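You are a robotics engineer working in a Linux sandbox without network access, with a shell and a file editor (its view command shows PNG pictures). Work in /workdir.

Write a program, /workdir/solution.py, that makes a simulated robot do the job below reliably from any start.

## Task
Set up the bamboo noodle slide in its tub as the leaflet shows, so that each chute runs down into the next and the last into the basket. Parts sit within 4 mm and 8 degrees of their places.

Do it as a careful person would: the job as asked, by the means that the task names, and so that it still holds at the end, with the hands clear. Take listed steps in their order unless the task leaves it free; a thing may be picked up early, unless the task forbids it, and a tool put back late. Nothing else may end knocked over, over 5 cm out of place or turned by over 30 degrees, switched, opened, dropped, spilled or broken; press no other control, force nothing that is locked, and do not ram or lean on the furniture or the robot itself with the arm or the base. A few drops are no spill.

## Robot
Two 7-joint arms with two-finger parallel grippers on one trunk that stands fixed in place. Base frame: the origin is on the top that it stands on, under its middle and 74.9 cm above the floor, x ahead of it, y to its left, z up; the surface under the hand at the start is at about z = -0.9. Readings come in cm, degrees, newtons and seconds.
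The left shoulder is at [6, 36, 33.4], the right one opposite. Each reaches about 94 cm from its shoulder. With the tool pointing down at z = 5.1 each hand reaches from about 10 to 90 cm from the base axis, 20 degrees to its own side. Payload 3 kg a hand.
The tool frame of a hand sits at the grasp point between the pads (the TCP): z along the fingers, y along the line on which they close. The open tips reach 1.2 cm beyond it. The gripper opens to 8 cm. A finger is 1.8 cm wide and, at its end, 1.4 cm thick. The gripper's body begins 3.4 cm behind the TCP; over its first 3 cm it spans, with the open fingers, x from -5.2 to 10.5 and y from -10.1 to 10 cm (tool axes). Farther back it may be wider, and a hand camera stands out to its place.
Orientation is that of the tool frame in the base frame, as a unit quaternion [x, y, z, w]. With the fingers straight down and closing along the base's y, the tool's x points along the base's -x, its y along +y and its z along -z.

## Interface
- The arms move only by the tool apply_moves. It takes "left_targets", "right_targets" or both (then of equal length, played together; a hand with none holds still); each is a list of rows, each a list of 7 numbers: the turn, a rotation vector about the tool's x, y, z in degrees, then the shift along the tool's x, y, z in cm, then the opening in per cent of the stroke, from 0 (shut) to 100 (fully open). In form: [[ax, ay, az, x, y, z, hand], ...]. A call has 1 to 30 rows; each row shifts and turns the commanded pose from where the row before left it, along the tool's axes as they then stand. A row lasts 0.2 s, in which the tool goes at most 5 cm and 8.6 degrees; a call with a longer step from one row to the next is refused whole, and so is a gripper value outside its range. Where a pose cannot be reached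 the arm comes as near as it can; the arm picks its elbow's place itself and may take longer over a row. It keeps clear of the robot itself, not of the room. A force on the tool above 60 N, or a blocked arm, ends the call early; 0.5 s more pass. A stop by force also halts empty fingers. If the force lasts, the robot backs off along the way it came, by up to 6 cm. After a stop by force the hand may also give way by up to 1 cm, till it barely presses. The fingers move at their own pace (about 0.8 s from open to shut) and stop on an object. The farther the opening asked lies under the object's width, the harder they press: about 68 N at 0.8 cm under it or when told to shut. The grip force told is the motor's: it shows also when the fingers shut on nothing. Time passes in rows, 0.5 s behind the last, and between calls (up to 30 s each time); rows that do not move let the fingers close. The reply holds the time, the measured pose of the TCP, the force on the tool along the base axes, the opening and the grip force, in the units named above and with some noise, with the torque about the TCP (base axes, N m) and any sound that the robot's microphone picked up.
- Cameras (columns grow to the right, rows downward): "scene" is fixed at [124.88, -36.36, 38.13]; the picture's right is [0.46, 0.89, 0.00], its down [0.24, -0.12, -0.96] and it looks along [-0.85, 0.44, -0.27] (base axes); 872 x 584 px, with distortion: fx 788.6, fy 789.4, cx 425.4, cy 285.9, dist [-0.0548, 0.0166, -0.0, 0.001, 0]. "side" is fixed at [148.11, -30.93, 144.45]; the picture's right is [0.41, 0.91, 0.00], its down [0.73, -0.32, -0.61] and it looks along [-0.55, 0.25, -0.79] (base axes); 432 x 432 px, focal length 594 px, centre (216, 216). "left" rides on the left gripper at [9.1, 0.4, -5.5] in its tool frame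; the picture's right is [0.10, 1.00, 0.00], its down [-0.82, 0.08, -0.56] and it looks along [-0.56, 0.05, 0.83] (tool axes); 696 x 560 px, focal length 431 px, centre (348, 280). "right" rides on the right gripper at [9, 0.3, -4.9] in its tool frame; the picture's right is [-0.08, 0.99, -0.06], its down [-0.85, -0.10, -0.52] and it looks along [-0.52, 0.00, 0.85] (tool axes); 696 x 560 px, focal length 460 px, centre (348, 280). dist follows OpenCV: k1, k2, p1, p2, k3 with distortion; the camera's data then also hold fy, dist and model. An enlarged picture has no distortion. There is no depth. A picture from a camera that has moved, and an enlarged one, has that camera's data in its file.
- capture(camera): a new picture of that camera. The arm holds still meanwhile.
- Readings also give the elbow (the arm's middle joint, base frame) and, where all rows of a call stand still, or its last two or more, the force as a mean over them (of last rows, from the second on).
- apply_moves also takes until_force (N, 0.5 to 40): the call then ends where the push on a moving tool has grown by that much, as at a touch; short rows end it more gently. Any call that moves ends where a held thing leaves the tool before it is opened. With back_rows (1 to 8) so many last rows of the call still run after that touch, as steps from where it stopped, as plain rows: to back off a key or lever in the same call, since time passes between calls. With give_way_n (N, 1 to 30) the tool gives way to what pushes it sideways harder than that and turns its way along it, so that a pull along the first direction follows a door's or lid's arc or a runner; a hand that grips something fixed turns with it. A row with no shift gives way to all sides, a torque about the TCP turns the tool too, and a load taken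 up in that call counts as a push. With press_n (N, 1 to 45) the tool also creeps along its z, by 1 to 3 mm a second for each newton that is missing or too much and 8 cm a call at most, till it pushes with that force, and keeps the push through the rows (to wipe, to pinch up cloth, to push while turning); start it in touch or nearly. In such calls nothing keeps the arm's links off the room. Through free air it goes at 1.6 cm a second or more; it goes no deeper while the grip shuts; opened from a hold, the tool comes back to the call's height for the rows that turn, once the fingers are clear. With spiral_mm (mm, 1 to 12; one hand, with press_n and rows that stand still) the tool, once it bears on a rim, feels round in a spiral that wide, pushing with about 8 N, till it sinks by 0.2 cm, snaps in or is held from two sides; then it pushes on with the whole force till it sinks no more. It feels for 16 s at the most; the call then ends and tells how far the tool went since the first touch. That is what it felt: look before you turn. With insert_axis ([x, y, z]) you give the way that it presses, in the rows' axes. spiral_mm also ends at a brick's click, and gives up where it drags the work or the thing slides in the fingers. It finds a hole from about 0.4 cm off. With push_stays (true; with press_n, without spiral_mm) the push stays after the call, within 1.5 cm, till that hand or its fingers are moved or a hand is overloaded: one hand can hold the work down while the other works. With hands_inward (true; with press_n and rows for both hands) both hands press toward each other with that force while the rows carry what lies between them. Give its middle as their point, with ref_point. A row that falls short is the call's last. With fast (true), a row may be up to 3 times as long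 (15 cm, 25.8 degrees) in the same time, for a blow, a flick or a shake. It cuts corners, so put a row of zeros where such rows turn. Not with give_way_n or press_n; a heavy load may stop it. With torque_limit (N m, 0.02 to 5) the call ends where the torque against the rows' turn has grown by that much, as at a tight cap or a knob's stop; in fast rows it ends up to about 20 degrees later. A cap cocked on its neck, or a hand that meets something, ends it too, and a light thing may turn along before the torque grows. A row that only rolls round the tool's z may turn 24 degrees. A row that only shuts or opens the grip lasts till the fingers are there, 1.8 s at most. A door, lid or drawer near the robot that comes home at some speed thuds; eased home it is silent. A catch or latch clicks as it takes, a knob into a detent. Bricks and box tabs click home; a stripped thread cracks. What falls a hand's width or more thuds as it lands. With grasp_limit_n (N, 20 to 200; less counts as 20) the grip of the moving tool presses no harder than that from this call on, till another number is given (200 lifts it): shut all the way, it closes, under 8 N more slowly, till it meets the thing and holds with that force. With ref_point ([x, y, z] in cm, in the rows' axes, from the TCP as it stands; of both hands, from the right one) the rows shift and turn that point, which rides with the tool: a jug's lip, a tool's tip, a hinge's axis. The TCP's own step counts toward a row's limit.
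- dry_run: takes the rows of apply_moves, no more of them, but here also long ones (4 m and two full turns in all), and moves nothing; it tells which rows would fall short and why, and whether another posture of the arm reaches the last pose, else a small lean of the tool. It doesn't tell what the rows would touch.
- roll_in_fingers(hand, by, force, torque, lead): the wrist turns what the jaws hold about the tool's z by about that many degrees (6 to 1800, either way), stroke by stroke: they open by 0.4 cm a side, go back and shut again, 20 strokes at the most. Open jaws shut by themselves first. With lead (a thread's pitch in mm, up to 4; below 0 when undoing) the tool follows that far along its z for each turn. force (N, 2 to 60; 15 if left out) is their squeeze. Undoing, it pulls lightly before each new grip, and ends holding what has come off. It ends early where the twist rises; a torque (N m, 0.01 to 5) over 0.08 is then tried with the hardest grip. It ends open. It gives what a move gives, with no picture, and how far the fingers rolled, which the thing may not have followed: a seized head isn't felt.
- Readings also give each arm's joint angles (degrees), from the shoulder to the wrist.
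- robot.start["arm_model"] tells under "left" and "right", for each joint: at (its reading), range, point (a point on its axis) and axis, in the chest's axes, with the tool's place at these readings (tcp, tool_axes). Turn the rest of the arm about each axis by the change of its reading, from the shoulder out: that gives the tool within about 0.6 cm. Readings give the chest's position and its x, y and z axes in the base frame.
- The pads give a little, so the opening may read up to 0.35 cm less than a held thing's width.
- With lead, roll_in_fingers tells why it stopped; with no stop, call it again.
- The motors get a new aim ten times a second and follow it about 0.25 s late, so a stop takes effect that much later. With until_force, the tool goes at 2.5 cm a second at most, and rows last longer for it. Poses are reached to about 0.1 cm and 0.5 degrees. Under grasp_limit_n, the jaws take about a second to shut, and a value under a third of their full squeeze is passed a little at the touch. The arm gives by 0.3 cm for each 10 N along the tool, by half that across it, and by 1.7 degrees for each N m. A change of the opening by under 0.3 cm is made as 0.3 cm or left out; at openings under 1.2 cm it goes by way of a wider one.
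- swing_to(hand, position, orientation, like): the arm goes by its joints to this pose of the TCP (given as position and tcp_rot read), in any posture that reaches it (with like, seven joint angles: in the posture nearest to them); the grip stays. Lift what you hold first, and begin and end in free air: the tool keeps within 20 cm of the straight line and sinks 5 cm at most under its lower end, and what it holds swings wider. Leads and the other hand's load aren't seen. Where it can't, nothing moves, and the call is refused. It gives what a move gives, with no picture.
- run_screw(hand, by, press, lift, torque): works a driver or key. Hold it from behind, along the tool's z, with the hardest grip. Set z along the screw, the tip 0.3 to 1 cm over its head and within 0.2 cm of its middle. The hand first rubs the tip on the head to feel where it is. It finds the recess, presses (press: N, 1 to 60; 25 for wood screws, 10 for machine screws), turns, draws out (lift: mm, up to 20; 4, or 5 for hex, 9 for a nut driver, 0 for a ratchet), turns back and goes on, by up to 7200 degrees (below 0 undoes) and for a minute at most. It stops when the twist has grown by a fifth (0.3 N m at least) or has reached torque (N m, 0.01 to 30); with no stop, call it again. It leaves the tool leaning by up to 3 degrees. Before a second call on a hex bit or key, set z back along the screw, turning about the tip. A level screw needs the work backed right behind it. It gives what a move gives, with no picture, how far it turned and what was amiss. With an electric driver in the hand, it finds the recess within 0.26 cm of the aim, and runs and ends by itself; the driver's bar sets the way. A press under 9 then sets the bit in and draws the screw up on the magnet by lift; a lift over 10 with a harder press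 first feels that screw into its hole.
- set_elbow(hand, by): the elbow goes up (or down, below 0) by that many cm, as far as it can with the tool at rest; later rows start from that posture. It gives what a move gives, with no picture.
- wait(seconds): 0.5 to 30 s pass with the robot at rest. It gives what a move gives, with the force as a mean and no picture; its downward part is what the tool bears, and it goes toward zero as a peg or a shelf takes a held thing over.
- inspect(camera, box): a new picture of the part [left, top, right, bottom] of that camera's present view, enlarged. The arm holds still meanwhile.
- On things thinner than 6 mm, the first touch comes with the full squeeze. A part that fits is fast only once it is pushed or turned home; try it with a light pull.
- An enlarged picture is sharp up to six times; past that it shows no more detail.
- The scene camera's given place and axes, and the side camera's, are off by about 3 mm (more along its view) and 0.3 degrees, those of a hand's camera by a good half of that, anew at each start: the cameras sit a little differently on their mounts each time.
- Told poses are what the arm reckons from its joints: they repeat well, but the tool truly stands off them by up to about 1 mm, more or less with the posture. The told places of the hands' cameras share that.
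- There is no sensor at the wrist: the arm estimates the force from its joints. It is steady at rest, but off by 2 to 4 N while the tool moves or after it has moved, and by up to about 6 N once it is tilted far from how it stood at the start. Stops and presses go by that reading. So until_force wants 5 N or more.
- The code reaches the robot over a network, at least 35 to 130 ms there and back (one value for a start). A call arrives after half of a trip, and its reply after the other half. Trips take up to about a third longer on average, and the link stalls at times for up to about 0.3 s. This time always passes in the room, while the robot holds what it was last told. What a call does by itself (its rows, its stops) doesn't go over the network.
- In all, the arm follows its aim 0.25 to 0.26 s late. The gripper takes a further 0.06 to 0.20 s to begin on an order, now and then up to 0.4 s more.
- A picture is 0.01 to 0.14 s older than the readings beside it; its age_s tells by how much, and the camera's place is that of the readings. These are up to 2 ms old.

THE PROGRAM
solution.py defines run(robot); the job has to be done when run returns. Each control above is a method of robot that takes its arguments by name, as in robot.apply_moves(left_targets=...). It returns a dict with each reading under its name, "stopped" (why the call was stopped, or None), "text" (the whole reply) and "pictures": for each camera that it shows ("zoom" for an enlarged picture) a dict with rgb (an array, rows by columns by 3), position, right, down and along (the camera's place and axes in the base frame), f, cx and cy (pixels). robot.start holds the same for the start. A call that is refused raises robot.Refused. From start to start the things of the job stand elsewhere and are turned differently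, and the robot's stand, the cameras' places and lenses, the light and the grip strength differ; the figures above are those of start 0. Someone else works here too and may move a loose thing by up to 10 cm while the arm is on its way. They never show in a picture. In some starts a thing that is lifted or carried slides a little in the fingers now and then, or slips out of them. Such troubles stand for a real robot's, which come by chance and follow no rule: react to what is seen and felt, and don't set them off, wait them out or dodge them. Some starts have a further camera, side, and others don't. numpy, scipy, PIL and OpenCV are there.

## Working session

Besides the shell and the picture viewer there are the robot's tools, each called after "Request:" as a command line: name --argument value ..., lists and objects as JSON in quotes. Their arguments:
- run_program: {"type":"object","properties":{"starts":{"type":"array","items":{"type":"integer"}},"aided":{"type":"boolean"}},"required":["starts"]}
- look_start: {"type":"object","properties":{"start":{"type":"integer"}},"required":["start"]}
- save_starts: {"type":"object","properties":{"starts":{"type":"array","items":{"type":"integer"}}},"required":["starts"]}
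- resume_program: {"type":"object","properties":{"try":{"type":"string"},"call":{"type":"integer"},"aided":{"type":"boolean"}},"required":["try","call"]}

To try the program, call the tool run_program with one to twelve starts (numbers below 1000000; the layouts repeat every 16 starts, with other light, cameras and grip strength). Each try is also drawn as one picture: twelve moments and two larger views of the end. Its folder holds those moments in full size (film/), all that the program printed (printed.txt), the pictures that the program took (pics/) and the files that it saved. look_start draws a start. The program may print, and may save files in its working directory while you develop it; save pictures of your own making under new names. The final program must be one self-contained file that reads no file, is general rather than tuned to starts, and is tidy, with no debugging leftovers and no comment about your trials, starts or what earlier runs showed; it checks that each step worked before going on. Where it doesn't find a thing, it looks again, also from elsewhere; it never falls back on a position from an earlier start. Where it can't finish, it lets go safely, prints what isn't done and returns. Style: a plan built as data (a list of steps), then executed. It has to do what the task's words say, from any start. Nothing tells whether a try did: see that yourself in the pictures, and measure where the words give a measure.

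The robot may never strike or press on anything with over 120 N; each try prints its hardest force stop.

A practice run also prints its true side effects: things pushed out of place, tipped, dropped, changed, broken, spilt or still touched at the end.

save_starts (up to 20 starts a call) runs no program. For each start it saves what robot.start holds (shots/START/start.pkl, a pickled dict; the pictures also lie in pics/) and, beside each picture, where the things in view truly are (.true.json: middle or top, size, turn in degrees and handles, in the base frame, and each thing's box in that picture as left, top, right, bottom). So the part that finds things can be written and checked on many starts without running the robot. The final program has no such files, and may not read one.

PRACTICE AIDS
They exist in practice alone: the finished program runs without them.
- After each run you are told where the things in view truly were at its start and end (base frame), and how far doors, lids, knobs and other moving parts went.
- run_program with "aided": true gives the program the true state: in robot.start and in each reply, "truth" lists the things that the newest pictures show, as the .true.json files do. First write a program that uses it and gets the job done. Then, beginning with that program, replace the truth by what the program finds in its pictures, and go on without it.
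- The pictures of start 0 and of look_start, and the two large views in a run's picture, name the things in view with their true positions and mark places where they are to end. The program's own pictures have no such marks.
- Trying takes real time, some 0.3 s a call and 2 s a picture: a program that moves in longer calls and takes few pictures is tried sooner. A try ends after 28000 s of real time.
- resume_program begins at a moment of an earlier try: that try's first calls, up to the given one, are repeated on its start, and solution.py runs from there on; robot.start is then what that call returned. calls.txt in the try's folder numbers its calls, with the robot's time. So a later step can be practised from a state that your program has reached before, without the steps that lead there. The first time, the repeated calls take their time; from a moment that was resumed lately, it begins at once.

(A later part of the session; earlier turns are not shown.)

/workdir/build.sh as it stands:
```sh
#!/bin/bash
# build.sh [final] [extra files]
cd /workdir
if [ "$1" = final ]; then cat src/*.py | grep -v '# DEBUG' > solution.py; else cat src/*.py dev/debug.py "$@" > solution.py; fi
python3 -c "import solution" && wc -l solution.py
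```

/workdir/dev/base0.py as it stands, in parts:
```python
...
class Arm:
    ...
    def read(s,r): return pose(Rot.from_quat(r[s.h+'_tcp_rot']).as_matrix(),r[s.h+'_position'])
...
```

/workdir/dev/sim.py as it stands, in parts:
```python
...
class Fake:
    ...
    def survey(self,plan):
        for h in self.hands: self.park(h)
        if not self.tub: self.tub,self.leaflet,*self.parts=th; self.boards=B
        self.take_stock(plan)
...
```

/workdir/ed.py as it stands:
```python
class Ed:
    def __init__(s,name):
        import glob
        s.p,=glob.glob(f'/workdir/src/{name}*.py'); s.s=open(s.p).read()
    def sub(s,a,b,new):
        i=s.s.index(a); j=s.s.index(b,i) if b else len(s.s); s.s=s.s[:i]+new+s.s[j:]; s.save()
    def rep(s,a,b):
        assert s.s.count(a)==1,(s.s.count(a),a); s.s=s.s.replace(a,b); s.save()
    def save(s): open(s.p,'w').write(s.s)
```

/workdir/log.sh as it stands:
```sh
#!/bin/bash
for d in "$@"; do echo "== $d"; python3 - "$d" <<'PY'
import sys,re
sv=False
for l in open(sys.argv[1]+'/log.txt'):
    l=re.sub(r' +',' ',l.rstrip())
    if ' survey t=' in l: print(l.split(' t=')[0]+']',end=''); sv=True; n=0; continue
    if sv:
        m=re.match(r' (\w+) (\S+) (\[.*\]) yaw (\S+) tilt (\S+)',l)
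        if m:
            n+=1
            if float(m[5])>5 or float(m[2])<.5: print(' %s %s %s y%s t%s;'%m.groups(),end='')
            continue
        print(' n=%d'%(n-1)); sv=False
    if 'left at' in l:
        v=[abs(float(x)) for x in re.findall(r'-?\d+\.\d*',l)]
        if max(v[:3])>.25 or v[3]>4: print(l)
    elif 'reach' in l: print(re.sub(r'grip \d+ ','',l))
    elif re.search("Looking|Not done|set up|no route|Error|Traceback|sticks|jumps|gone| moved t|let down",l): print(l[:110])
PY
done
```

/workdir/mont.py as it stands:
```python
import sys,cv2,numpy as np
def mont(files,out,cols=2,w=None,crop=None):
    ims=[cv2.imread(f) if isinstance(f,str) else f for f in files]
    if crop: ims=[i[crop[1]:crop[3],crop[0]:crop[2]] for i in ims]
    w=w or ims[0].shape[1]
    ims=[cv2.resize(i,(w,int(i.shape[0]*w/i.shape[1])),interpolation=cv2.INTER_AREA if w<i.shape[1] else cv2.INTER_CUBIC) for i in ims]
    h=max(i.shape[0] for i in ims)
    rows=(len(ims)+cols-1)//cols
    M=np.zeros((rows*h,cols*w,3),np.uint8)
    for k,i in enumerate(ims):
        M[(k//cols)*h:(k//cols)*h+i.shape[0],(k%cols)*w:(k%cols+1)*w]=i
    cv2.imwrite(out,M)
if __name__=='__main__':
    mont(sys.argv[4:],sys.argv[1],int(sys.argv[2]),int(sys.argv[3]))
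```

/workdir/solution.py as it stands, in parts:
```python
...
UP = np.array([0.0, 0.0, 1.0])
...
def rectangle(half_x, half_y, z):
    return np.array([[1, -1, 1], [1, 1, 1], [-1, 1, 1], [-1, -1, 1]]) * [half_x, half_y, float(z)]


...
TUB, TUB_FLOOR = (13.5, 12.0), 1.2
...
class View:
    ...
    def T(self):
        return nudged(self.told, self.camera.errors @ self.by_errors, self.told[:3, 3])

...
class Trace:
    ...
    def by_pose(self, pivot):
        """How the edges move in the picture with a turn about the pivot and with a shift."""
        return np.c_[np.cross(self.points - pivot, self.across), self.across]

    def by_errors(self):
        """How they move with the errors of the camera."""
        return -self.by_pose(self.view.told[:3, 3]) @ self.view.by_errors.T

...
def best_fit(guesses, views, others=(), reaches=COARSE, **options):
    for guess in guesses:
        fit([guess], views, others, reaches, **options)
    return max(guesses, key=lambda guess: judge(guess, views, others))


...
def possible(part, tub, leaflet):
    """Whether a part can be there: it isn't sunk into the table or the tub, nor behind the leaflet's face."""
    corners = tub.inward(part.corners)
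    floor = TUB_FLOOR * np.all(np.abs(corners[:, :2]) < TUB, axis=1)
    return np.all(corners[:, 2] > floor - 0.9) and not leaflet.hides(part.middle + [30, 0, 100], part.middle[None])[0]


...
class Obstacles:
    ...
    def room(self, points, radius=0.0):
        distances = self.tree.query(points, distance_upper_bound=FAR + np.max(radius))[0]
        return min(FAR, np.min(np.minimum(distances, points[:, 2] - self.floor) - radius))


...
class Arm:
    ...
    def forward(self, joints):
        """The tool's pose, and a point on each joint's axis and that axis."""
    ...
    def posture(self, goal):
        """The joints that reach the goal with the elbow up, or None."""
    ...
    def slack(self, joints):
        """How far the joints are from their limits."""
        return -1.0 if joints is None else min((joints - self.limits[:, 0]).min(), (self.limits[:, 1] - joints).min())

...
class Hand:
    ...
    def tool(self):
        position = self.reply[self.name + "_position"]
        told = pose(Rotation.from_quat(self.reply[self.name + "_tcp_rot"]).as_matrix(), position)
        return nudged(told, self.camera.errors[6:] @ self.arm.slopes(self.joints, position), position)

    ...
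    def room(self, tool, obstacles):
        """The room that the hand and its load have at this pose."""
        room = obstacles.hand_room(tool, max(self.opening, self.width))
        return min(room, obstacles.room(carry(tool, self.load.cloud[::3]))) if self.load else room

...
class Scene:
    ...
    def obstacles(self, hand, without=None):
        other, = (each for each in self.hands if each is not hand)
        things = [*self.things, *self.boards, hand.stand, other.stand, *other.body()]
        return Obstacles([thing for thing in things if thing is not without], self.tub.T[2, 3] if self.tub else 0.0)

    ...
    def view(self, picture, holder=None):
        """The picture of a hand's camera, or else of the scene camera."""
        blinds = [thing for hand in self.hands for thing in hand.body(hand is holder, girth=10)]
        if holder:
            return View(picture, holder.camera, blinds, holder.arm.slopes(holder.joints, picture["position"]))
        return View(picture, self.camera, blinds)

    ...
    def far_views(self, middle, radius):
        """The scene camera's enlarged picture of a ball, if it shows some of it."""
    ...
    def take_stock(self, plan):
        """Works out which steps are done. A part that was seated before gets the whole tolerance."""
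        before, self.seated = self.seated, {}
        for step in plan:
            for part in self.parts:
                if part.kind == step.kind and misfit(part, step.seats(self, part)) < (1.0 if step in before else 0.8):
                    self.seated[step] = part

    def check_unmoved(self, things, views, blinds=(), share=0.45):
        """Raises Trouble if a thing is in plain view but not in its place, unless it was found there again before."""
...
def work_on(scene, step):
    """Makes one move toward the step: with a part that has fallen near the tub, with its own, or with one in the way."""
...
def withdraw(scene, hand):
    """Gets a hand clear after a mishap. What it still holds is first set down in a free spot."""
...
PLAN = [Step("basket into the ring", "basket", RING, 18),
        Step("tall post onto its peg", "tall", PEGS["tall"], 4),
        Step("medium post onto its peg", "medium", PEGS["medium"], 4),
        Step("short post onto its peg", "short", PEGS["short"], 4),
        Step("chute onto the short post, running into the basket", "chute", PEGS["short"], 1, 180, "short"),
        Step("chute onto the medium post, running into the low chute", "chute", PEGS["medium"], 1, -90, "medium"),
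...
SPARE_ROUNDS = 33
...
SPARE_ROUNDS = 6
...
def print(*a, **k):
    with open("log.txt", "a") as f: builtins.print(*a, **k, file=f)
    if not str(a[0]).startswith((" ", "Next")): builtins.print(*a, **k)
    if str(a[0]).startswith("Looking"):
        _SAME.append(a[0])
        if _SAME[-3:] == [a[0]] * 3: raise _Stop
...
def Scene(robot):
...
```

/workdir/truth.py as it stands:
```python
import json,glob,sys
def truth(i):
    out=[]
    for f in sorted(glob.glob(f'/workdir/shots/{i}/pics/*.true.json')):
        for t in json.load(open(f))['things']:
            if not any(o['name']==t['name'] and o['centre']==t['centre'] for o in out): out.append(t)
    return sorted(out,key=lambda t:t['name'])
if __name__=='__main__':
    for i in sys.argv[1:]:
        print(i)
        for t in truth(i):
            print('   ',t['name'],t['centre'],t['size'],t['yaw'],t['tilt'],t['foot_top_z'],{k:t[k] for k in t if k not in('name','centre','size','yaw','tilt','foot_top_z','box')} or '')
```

```bash
cd /workdir && sed -n 1,95p src/10_mesh.py; ./build.sh final; python3 -m pyflakes solution.py 2>&1 | head; awk 'length>120' solution.py | wc -l;  awk 'length>120 {print NR": "length}' solution.py | tr '\n' ' '; wc -c solution.py; cat > dev/unused.py <<'E'
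import ast,re,collections
s=open('/workdir/solution.py').read(); t=ast.parse(s)
load=collections.Counter(); store=set()
for n in ast.walk(t):
    if isinstance(n,ast.Name): (load.update([n.id]) if isinstance(n.ctx,ast.Load) else store.add(n.id))
    if isinstance(n,ast.Attribute): (load.update([n.attr]) if isinstance(n.ctx,ast.Load) else store.add(n.attr))
    if isinstance(n,(ast.FunctionDef,ast.ClassDef)): store.add(n.name)
    if isinstance(n,ast.alias): store.add(n.asname or n.name)
print('unused',sorted(store-set(load)))
for f in ast.walk(t):
    if isinstance(f,ast.FunctionDef):
        L={n.id for n in ast.walk(f) if isinstance(n,ast.Name) and isinstance(n.ctx,ast.Load)}
        S={n.id for n in ast.walk(f) if isinstance(n,ast.Name) and not isinstance(n.ctx,ast.Load)}|{a.arg for a in f.args.args}
        if S-L-{'_'}: print(f.name,S-L)
E
python3 dev/unused.py
```

```text
# ---------------------------------------------------------------- meshes

PLAIN, GREEN, DARK = 0, 1, 2


def circle(radius, z, sides=32):
    a = np.arange(sides) * 2 * np.pi / sides
    return np.c_[radius * np.cos(a), radius * np.sin(a), np.full(sides, z)]


def rectangle(half_x, half_y, z):
    return np.array([[1, -1, 1], [1, 1, 1], [-1, 1, 1], [-1, -1, 1]]) * [half_x, half_y, float(z)]


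def loft(loops, paint=PLAIN, at=None, closed=True):
    """Faces (quad, paint) between successive loops; paint is one value or one for each band."""
    faces = []
    for low, high, colour in zip(loops, loops[1:], np.broadcast_to(paint, len(loops) - 1)):
        for i in range(len(low) - (not closed)):
            j = (i + 1) % len(low)
            quad = np.array([low[i], low[j], high[j], high[i]])
            faces.append((quad if at is None else carry(at, quad), colour))
    return faces


def lathe(profile, paint=PLAIN, at=None):
    return loft([circle(r, z) for r, z in profile], paint, at)


def block(half_x, half_y, height, chamfer=0.0, paint=PLAIN, at=None):
    loops = [rectangle(half_x, half_y, 0), rectangle(half_x, half_y, height - chamfer)]
    if chamfer:
        loops.append(rectangle(half_x - chamfer, half_y - chamfer, height))
    if at is not None:
        loops = [carry(at, loop) for loop in loops]
    return loft(loops, paint) + [(loops[0][::-1], paint), (loops[-1], paint)]


class Shape:
    """A mesh of quads, with points along its edges and a cloud of points on its faces."""

    def __init__(self, faces, step=0.4):
        self.quads = q = np.array([quad for quad, _ in faces])
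        self.paint = np.array([paint for _, paint in faces])
        area = np.cross(q[:, 2] - q[:, 0], q[:, 3] - q[:, 1]) / 2
        self.normals = unit(area)
        self.corners = np.unique(q.reshape(-1, 3).round(4), axis=0)
        self.middle = (self.corners.min(0) + self.corners.max(0)) / 2
        self.radius = np.linalg.norm(self.corners - self.middle, axis=1).max()
        self._sample_edges(step)
        self._sample_faces(np.linalg.norm(area, axis=1), step)

    def _sample_edges(self, step):
        sides = {}
        for face, corner in itertools.product(range(len(self.quads)), range(4)):
            ends = frozenset(tuple(self.quads[face, k % 4].round(4)) for k in (corner, corner + 1))
            if len(ends) == 2:
                sides.setdefault(ends, []).append((face, corner))
        rows = []
        for ends, users in sides.items():
            length = np.linalg.norm(np.subtract(*ends))
            count = int(np.ceil(max(length / step, min(length, 1.4) / 0.25)))
            rows += [(*users[0], users[-1][0], (k + 0.5) / count) for k in range(count)]
        self.samples = rows = np.array(rows)
        face, corner, other = rows[:, :3].astype(int).T
        a, b = self.quads[face, corner], self.quads[face, (corner + 1) % 4]
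        self.edge_points, self.edge_ways = a + (b - a) * rows[:, 3:], unit(b - a)
        self.edge_faces = np.c_[face, other]
        bent = np.sum(self.normals[face] * self.normals[other], 1) < 0.8
        self.edge_shows = (self.paint[face] != self.paint[other]) | (bent & (self.paint[face] == PLAIN))

    def _sample_faces(self, area, step):
        count = int(area.sum() / step ** 2)
        k = np.arange(count) + 0.5
        self.cloud_faces = np.searchsorted(np.cumsum(area), k * area.sum() / count)
        u, v = (k * 0.754878 % 1)[:, None], (k * 0.569840 % 1)[:, None]
        q = self.quads[self.cloud_faces]
        self.cloud = (q[:, 0] * (1 - u) + q[:, 1] * u) * (1 - v) + (q[:, 3] * (1 - u) + q[:, 2] * u) * v

    def facing(self, eye):
        return np.sum(self.normals * unit(eye - self.quads.mean(1)), 1)

    def hides(self, eye, points, slack=0.05):
        """Which of the points lie behind this mesh, seen from the eye."""
        hidden = np.zeros(len(points), bool)
        reach = np.linalg.norm(points - eye, axis=1)
        rays = (points - eye) / reach[:, None]
        near = np.flatnonzero(np.linalg.norm(np.cross(rays, self.middle - eye), axis=1) < self.radius)
        if len(near):
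            front = self.facing(eye) > 0
            q, normals = self.quads[front] - eye, self.normals[front]
            walls = np.cross(np.roll(q, -1, 1), q)
            inside = np.ones((len(near), len(q)), bool)
            for k in range(4):
                inside &= rays[near] @ walls[:, k].T >= -1e-9
1759 solution.py
python3.13: No module named pyflakes
11
265: 122 448: 121 512: 122 742: 124 784: 126 899: 122 1103: 121 1196: 122 1428: 123 1582: 127 1667: 121 87837 solution.py
unused ['_', '__init__', 'run', 'samples']
__init__ {'layer'}
```

```bash
cd /workdir && python3 -c "
from truth import truth
for n in (0,64,72,73): print([(x['name'],x['size']) for x in truth(n) if 'chute' in x['name']])
print(truth(0)[3])"; for n in 265 448 512 742 784 899 1103 1196 1428 1582 1667; do sed -n ${n}p solution.py; done
```

```text
[('bamboo chute', [16.9, 4.3, 5.7]), ('bamboo chute', [16.9, 4.3, 5.7]), ('bamboo chute', [16.9, 4.3, 5.7]), ('chute board', [20.0, 25.5, 1.6])]
[('bamboo chute', [16.9, 4.3, 5.7]), ('bamboo chute', [16.9, 4.3, 5.7]), ('bamboo chute', [16.9, 4.3, 5.7]), ('chute board', [20.0, 25.5, 1.6])]
[('bamboo chute', [16.4, 4.2, 5.5]), ('bamboo chute', [16.4, 4.2, 5.5]), ('bamboo chute', [16.4, 4.2, 5.5]), ('chute board', [20.2, 26.2, 1.6])]
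[('bamboo chute', [18.5, 4.7, 6.3]), ('bamboo chute', [18.5, 4.7, 6.3]), ('bamboo chute', [18.5, 4.7, 6.3]), ('chute board', [22.7, 23.8, 1.5])]
{'name': 'bamboo post board', 'centre': [56.4, -13.9, -0.5], 'size': [21.3, 24.4, 0.8], 'yaw': 111.0, 'tilt': 0, 'foot_top_z': [-0.9, -0.2], 'box': [0, 0, 155, 186]}
    loops = [rectangle(*TUB, 0), rectangle(*TUB, 3.17), rectangle(12.74, 11.24, 3.17), rectangle(12.74, 11.24, TUB_FLOOR)]
        found = offsets[:, 2:-2] + stride[:, None] * (after - before) / np.maximum(4 * here - 2 * (before + after), 1e-6)
            slopes = [np.column_stack([*(trace.by_pose(at) * (trace.thing in group) for group, at in zip(groups, pivots)),
        doubtful += [guess for guess in guesses if possible(best_fit([guess], views, [tub, leaflet, *parts]), tub, leaflet)]
STAND_BOXES = np.array([[[-16, -11, -35], [10.5, 11, -33]], [[-16, -9.5, -33], [7.5, 9.5, -19]], [[-7, -7, -19], [7, 7, -6]]])
        tools = np.array([self.forward(q)[0] for q in np.linspace(first, last, int(np.abs(last - first).max() / 10) + 2)])
            return 10 * min(self.room(tool, obstacles), 2) + min(self.arm.slack(self.arm.posture(tool)), 12) + tool[2, 3]
OVERVIEW = [(50, -5, -45, 12), (48, 3, 45, 28), (48, 12, 125, 10), (52, 34, 120, 14), (44, 40, 45, 30), (46, 36, -45, 14)]
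            strain = min(way.hand.strain(T @ way.grip.T, way.grip.opening, obstacles(way.hand, way.part)) for T in ends[0])
            if change < 0.2 or change < 1 and hand.strain(part.T @ grip.T, grip.opening, scene.obstacles(hand, part)) < np.inf:
    """Makes one move toward the step: with a part that has fallen near the tub, with its own, or with one in the way."""
```

View /workdir/runs/021_start76/film.png

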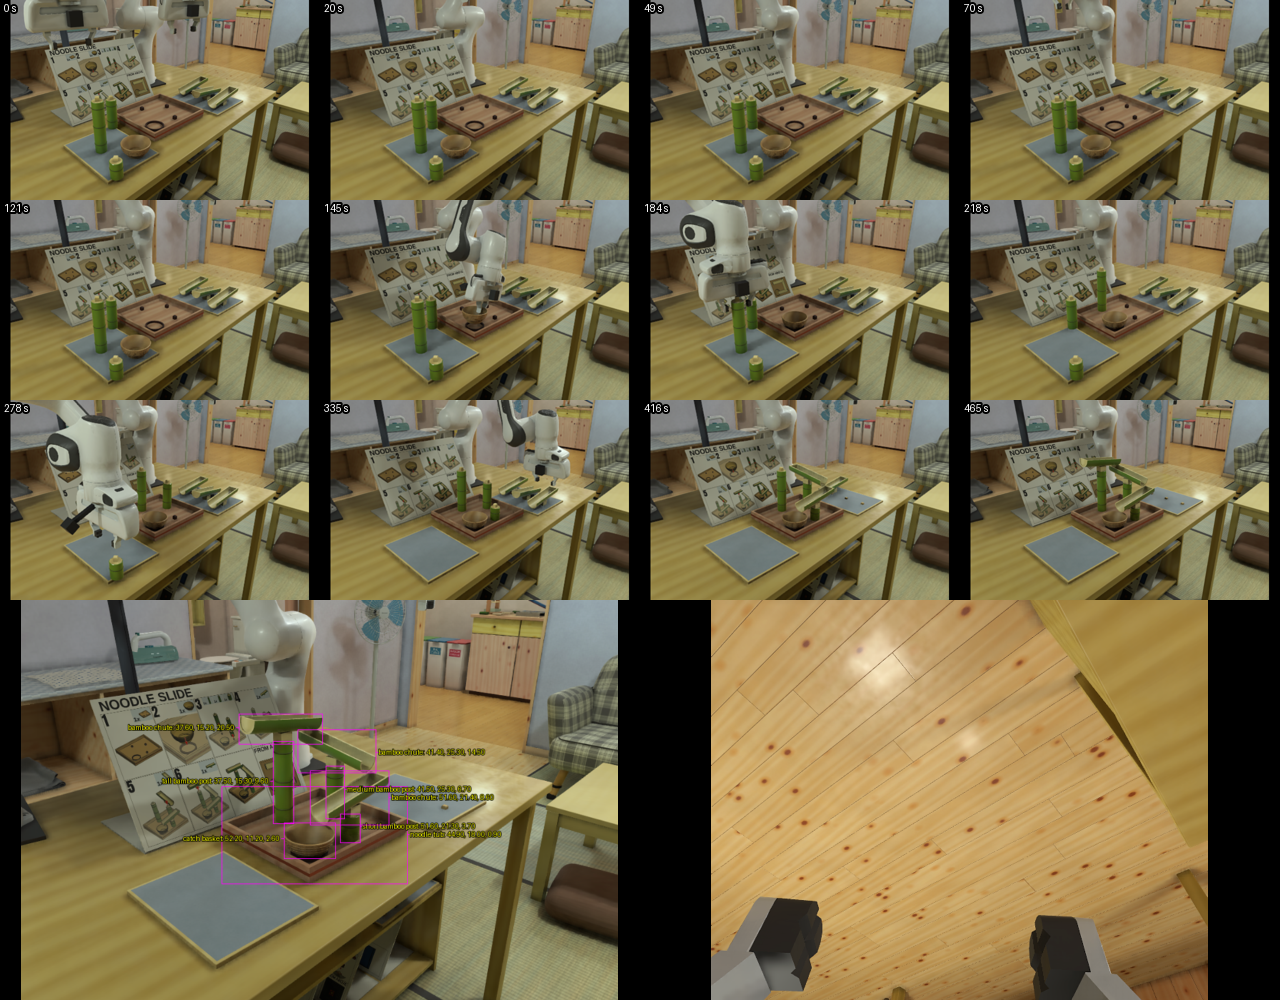

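```bash
cd /workdir && export OMP_NUM_THREADS=1 OPENBLAS_NUM_THREADS=1 && python3 - <<'E'
from ed import Ed
e=Ed('10'); e.rep("self.samples = rows = np.array(rows)","rows = np.array(rows)")
e=Ed('20')
e.rep('''    loops = [rectangle(*TUB, 0), rectangle(*TUB, 3.17), rectangle(12.74, 11.24, 3.17), rectangle(12.74, 11.24, TUB_FLOOR)]
''','''    inside, rim = (12.74, 11.24), 3.17
    loops = [rectangle(*TUB, 0), rectangle(*TUB, rim), rectangle(*inside, rim), rectangle(*inside, TUB_FLOOR)]
''')
e=Ed('30')
e.rep('''        found = offsets[:, 2:-2] + stride[:, None] * (after - before) / np.maximum(4 * here - 2 * (before + after), 1e-6)
''','''        vertex = (after - before) / np.maximum(4 * here - 2 * (before + after), 1e-6)
''')
e.rep("found = np.where(peak, found, 0)","found = np.where(peak, offsets[:, 2:-2] + stride[:, None] * vertex, 0)")
e.rep('''            slopes = [np.column_stack([*(trace.by_pose(at) * (trace.thing in group) for group, at in zip(groups, pivots)),
                                       np.sum((trace.points - trace.thing.T[:3, 3]) * trace.across, 1),
                                       *(trace.by_errors() * (camera is trace.view.camera) for camera in cameras)])
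''','''            slopes = [np.hstack([*(trace.by_pose(at) * (trace.thing in group) for group, at in zip(groups, pivots)),
                                 np.sum((trace.points - trace.thing.T[:3, 3]) * trace.across, 1, keepdims=True),
                                 *(trace.by_errors() * (camera is trace.view.camera) for camera in cameras)])
''')
e=Ed('40')
e.rep('''        doubtful += [guess for guess in guesses if possible(best_fit([guess], views, [tub, leaflet, *parts]), tub, leaflet)]
''','''        guesses = [best_fit([guess], views, [tub, leaflet, *parts]) for guess in guesses]
        doubtful += [guess for guess in guesses if possible(guess, tub, leaflet)]
''')
e=Ed('50')
e.rep('''[[-16, -9.5, -33], [7.5, 9.5, -19]], [[-7''','''[[-16, -9.5, -33], [7.5, 9.5, -19]],
                        [[-7''')
e.rep('''        tools = np.array([self.forward(q)[0] for q in np.linspace(first, last, int(np.abs(last - first).max() / 10) + 2)])
''','''        count = int(np.abs(last - first).max() / 10) + 2
        tools = np.array([self.forward(joints)[0] for joints in np.linspace(first, last, count)])
''')
e.rep('''            return 10 * min(self.room(tool, obstacles), 2) + min(self.arm.slack(self.arm.posture(tool)), 12) + tool[2, 3]
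''','''            slack = self.arm.slack(self.arm.posture(tool))
            return 10 * min(self.room(tool, obstacles), 2) + min(slack, 12) + tool[2, 3]
''')
e=Ed('60')
e.rep("(48, 12, 125, 10), (52, 34","(48, 12, 125, 10),\n            (52, 34")
e.rep("(64, 52, 45, 25), (68, 30","(64, 52, 45, 25),\n             (68, 30")
e=Ed('70')
e.rep('''            strain = min(way.hand.strain(T @ way.grip.T, way.grip.opening, obstacles(way.hand, way.part)) for T in ends[0])
''','''            around = obstacles(way.hand, way.part)
            strain = min(way.hand.strain(T @ way.grip.T, way.grip.opening, around) for T in ends[0])
''')
e.rep('''            if change < 0.2 or change < 1 and hand.strain(part.T @ grip.T, grip.opening, scene.obstacles(hand, part)) < np.inf:
''','''            strain = hand.strain(part.T @ grip.T, grip.opening, scene.obstacles(hand, part))
            if change < (1.0 if strain < np.inf else 0.2):    # else the closer look calls for a new plan
''')
e.rep("Makes one move toward the step: with a part that has fallen near the tub, with its own, or with one in the way.","Makes one move toward the step: with a part that fell near the tub, with its own, or with one in the way.")
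e.sub('SPARE_ROUNDS = ',None,'''SPARE_ROUNDS = 33   # for new grips and for mishaps
PATIENCE = 5        # how often the same trouble may come up with nothing achieved in between


def run(robot):
    scene, known, troubles = Scene(robot), False, Counter()
    for _ in range(len(PLAN) + SPARE_ROUNDS):
        try:
            if not known:
                for hand in scene.hands if scene.tub else ():
                    withdraw(scene, hand)
                scene.survey(PLAN)
            step = next((step for step in PLAN if step not in scene.seated), None)
            if step is None:
                scene.check_unmoved(scene.slide, scene.far_views(scene.tub.middle + 8 * UP, 24))
                print("The slide is set up.")
                return
            print(f"Next: {step.words}.")
            work_on(scene, step)
            scene.take_stock(PLAN)
            known, troubles = True, Counter()
        except (Trouble, robot.Refused) as trouble:
            known, troubles = False, troubles + Counter([str(trouble)])
            if max(troubles.values()) >= PATIENCE:
                break
            print(f"Looking again: {trouble}.")
    for hand in scene.hands:
        try:
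            withdraw(scene, hand)
        except (Trouble, robot.Refused) as trouble:
            print(f"The {hand.name} hand can't get clear: {trouble}.")
    print("Not done:", "; ".join(step.words for step in PLAN if step not in scene.seated) or "the last check")
''')
E
./build.sh final; awk 'length>120' solution.py | wc -l; python3 dev/unused.py; for d in runs/0{11,15,17,21,22}_*; do ./log.sh $d 2>/dev/null| grep -A1 "open 1.4" | cut -c1-90 | sed "s|^|$d |"; done; timeout 200 python3 dev/sim.py 13 15
```

```text
1771 solution.py
0
unused ['_', '__init__', 'run']
__init__ {'layer'}
runs/011_start32  reach left chute [49.2 42.1 2.8] cost 7.0 [ 2. -1.9 3.8] lean 12 open 1.4
runs/011_start32  reach left chute [44.1 37.4 2.9] cost 5.8 [ 2. -0. 3.6] lean 22 open 6.3
runs/015_start48  reach left chute [49.3 42.3 2.8] cost 7.0 [ 2. -1.9 3.8] lean 12 open 1.4
runs/015_start48 Looking again: TEST DROP in row 21.
runs/017_start52  reach left chute [60.3 42. 2.9] cost 6.8 [ 2. -1.9 3.7] lean 12 open 1.4
runs/017_start52 Looking again: TEST DROP in row 13.
runs/017_start52 --
runs/017_start52  reach left chute [30. 37.9 2.2] cost 10.6 [-2. -1.9 4.3] lean 24 open 1.4
runs/017_start52 The slide is set up.
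runs/021_start64  reach left chute [49.2 42.2 2.7] cost 7.0 [ 2. -1.9 3.8] lean 12 open 1.4
runs/021_start64  reach left chute [44.2 37.5 2.7] cost 5.9 [ 2. -0. 3.6] lean 22 open 6.3
runs/021_start78  reach right chute [ 56.2 -16.5 2.8] cost 6.5 [-2. -2.1 4.6] lean 12 open 1.4
runs/021_start78 The slide is set up.
runs/021_start79  reach left chute [55. 40.9 3.3] cost 6.6 [ 2. -2. 3.9] lean 12 open 1.4
runs/021_start79  reach left chute [48.7 39.8 3.3] cost 3.6 [ 2. -0. 3.7] lean 8 open 6.4
runs/022_start72  reach left chute [66.2 8.9 2.8] cost 9.4 [-2. 1.9 4.2] lean 24 open 1.4
runs/022_start72 Looking again: the chute is not where it should be.
runs/022_start80  reach left chute [49.3 42.1 2.7] cost 7.0 [ 2. -1.9 3.8] lean 12 open 1.4
runs/022_start80  reach left chute [44.3 37.5 2.7] cost 5.8 [ 2. -0. 3.6] lean 22 open 6.3
runs/022_start95  reach left chute [55. 41. 3.4] cost 6.6 [ 2. -2. 3.9] lean 12 open 1.4
runs/022_start95 Looking again: TEST DROP in row 12.
13 OK cpu 24 nr 0 tr 0 r:b3 l:t3 r:m3 r:s4 l:c3 l:c4 l~c13 l~c9 l:c4
15 OK cpu 18 nr 0 tr 0 r:b3 l:t3 r:m3 r~s6 r:s3 l:c6 l:c6 l:c3
```

```bash
cd /workdir && for d in runs/0{11,17,21,22}_*; do grep -A16 "open 1.4" $d/log.txt 2>/dev/null | grep "open 1.4\|gripped\|in hand\|left at" | head -4| cut -c1-100 | sed 's/  */ /g' | tr '\n' '|' | sed 's/reach.*grip [0-9]*//' | grep . ; done
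```

```text
  [ 2. -1.9 3.8] lean 12 open 1.4 | gripped 0.48 0.5 score 0.67 miss [-0.01 0.06 0.13]| in hand moved [ 0.07 -0.15 -0.36] [-4.1 -0.2 0.1]|
  [-2. -1.9 4.3] lean 24 open 1.4 | gripped 0.49 0.5 miss [ 0.04 -0.02 0.07]|
  [ 2. -1.9 3.8] lean 12 open 1.4 | gripped 0.41 0.5 miss [ 0.01 -0.03 0.13]| in hand moved [-0.07 -0.1 -0.04] [-3.6 -0. -0.1]|
  [-2. -2.1 4.6] lean 12 open 1.4 | gripped 0.43 0.5 miss [0.11 0.06 0.13]| in hand moved [-0.02 0.13 -0.2 ] [ 3.3 -0.2 -0.3]|
  [ 2. -2. 3.9] lean 12 open 1.4 | gripped 0.42 0.5 miss [ 0.04 -0.01 0.19]| in hand moved [-0.01 -0.06 -0.18] [-3.6 -0.3 -0.3]|
  [-2. 1.9 4.2] lean 24 open 1.4 | gripped 0.48 0.5 miss [0.1 0.04 0.17]| in hand moved [-0.11 -0.03 -0.21] [-4.5 -1.1 3. ]|
  [ 2. -1.9 3.8] lean 12 open 1.4 | gripped 0.4 0.5 miss [-0.06 -0.06 0.2 ]| in hand moved [ 0.03 -0.18 -0.18] [-3.4 -0. -0.2]|
  [ 2. -2. 3.9] lean 12 open 1.4 | gripped 0.39 0.5 miss [ 0.04 -0.09 0.03]|
```

```bash
cd /workdir && ls && cat build.sh && wc -l src/*.py solution.py && ls runs | tail -15
```

```text
build.sh
dev
ed.py
leaf.py
log.sh
mont.py
pics
runs
shots
solution.py
src
start0
tmp
truth.py
vs.py
#!/bin/bash
# build.sh [final] [extra files]
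cd /workdir
if [ "$1" = final ]; then cat src/*.py | grep -v '# DEBUG' > solution.py; else cat src/*.py dev/debug.py "$@" > solution.py; fi
python3 -c "import solution" && wc -l solution.py
    97 src/00_head.py
   156 src/10_mesh.py
    89 src/20_parts.py
   250 src/30_fit.py
   185 src/40_search.py
   350 src/50_motion.py
    73 src/55_grips.py
   209 src/60_scene.py
   384 src/70_task.py
  1771 solution.py
  3564 total
022_start72
022_start73
022_start74
022_start75
022_start80
022_start81
022_start82
022_start83
022_start86
022_start93
022_start94
022_start95
024_start81
025_start81
026_start86
```

```bash
cd /workdir && cat dev/t_first.py && cat dev/t_resurvey.py
```

```text
"""replays the first survey of runs"""
exec(open('/workdir/dev/lr.py').read())
R=sys.argv[2:] or [f'017_start{n}' for n in (56,57,49,51,52,53,54,55,58,61,62)]+[f'015_start{n}' for n in (43,48,50)]+RUNS
for run in R[int(sys.argv[1])::2]:
    sc,views,n=load(run); close,far=views[:-1],views[-1:]; t=time.time()
    sc.park=lambda h:None; todo=[close,[]]; sc.look_around=lambda p:todo.pop(0); sc.far_views=lambda *a:far
    try: sc.survey([])
    except Trouble as e: print(n,e); continue
    S=[judge(p,views,sc.things) for p in sc.parts]; F=[judge(p.at(p.T),far,[o for o in sc.things if o is not p]) for p in sc.things]
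    E=[np.linalg.norm(p.middle-true_of(p,n)['centre']) for p in [sc.tub]+sc.parts]
    print(n,len(sc.parts),'' if todo else 'OUTSKIRTS','leaf %.2f'%sc.leaflet.score,'min %.2f %s'%(min(S),sc.parts[np.argmin(S)].kind),'far',' '.join('%.0f'%(100*f) for f in F),'err %.2f'%max(e for e in E if e<3),np.degrees(sc.camera.errors[:3]),sc.camera.errors[3:6],'%.0fs'%(time.time()-t),flush=True)
"""replays all surveys of a run through the detector"""
exec(open('/workdir/dev/lr.py').read())
for run in sys.argv[1:]:
    sc,n=scene_of(run); S=surveys(run)
    for k,fs in enumerate(S):
        if len(fs)<11 or k>6: continue
        t=time.time(); views=[view_of(sc,f) for f in fs]; close,far=views[:-1],views[-1:]
        if abs(close[0].told[:3,3]-pic(S[0][0])['position']).max()>2: continue
        ok=sc.find_fixtures(close,far)
        sc.parts=find_parts(close,far,sc.tub,sc.leaflet,[],[])
        if k==0: sc.calibrate([sc.tub]+sc.parts,views,COARSE[1:]+FINE)
        def rev(p):
            if p.kind!='chute': return ''
            o=[x for x in sc.things if x is not p]; g=p.at(p.T@PIPE@turn('z',180)@inverse(PIPE)); refit(g,views,o)
            m=lambda g:sum(np.sum(t.hits()-.4) for t in traces(g,views,o))
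            return ' (%.0f/%.0f)'%(m(p),m(g))
        print(n,k,ok,'%.0fs'%(time.time()-t),'leaf %.2f'%sc.leaflet.score,' | '.join('%s %.2f%s%s'%(p.kind[:3],p.score,' tilt %.0f'%p.tilt if p.tilt>3 else '',rev(p)) for p in sc.parts),flush=True)
```

```bash
cd /workdir && export OMP_NUM_THREADS=1 OPENBLAS_NUM_THREADS=1 && cat dev/lr.py | head -30 && ./build.sh final && (timeout 550 python3 dev/t_first.py 0 017_start56 017_start57 017_start61 017_start62 > tmp/a.txt 2>&1 & timeout 550 python3 dev/t_first.py 1 017_start56 017_start57 017_start61 017_start62 > tmp/b.txt 2>&1; wait; cat tmp/a.txt tmp/b.txt)
```

```text
"""load surveys from a run's pics"""
import pickle,sys,time,glob,json,os,re
sys.path.insert(0,'/workdir')
exec(''.join(open(f).read() for f in sorted(glob.glob(os.environ.get('SRC','/workdir/src')+'/*.py'))))
from mont import mont
from truth import truth
np.set_printoptions(suppress=True,linewidth=200,precision=2)
def debug(*a): pass
def draw(view,things,scale=1):
    im=cv2.resize(view.rgb[...,::-1].clip(0,255).astype('u1'),None,fx=scale,fy=scale,interpolation=cv2.INTER_CUBIC)
    for th in things:
        for t in traces(th,[view],[o for o in things if o is not th]):
            h=t.hits()
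            for p,x in zip(view.project(t.points)[0],h): cv2.circle(im,tuple(int(v) for v in ((p+.5)*scale-.5)*16),20,(0,0,255) if x<.4 else (255,255,0),-1,cv2.LINE_AA,4)
    return im
def pic(f):
    d=json.load(open(f)); d['rgb']=cv2.imread(f[:-5]+'.png')[...,::-1].copy(); return d
def scene_of(run):
    n=int(run.split('start')[-1])
    class Fake: start=pickle.load(open(f'/workdir/shots/{n}/start.pkl','rb'))
    return Scene(Fake()),n
def put(h,T,w=2.0):
    h.reply={h.name+'_position':T[:3,3],h.name+'_tcp_rot':Rotation.from_matrix(T[:3,:3]).as_quat(),h.name+'_gripper_width':w,h.name+'_joint angles':h.arm.posture(T)}
    if h.reply[h.name+'_joint angles'] is None: h.reply[h.name+'_joint angles']=h.arm.posture(h.home)
    h.aim=T
def view_of(sc,f,w=2.0):
    p=pic(f); c=f[:-5].split('_')[-1]; c='scene' if c=='zoom' else c
    for h in sc.hands: put(h,camera_pose(p)@inverse(h.eye) if h.name==c else h.home,w)
    return sc.view(p,next((h for h in sc.hands if h.name==c),None))
def files(run):
1771 solution.py
56 7  leaf 0.78 min 0.62 basket far 78 53 90 95 59 60 72 83 54 err 0.18 [ 0.54  0.09 -0.05] [-0.15  0.05 -0.36] 52s
61 7  leaf 0.76 min 0.60 short far 88 61 79 68 77 93 90 65 67 err 0.18 [0.13 0.32 0.02] [ 0.06  0.06 -0.31] 61s
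57 7  leaf 0.66 min 0.69 chute far 82 61 94 95 54 68 78 96 56 err 0.21 [ 0.76 -0.33  0.07] [ 0.19 -0.13 -0.11] 52s
62 7  leaf 0.76 min 0.61 chute far 87 69 98 99 88 80 81 57 58 err 0.18 [-0.03  0.03 -0.24] [ 0.   -0.13  0.1 ] 63s
```

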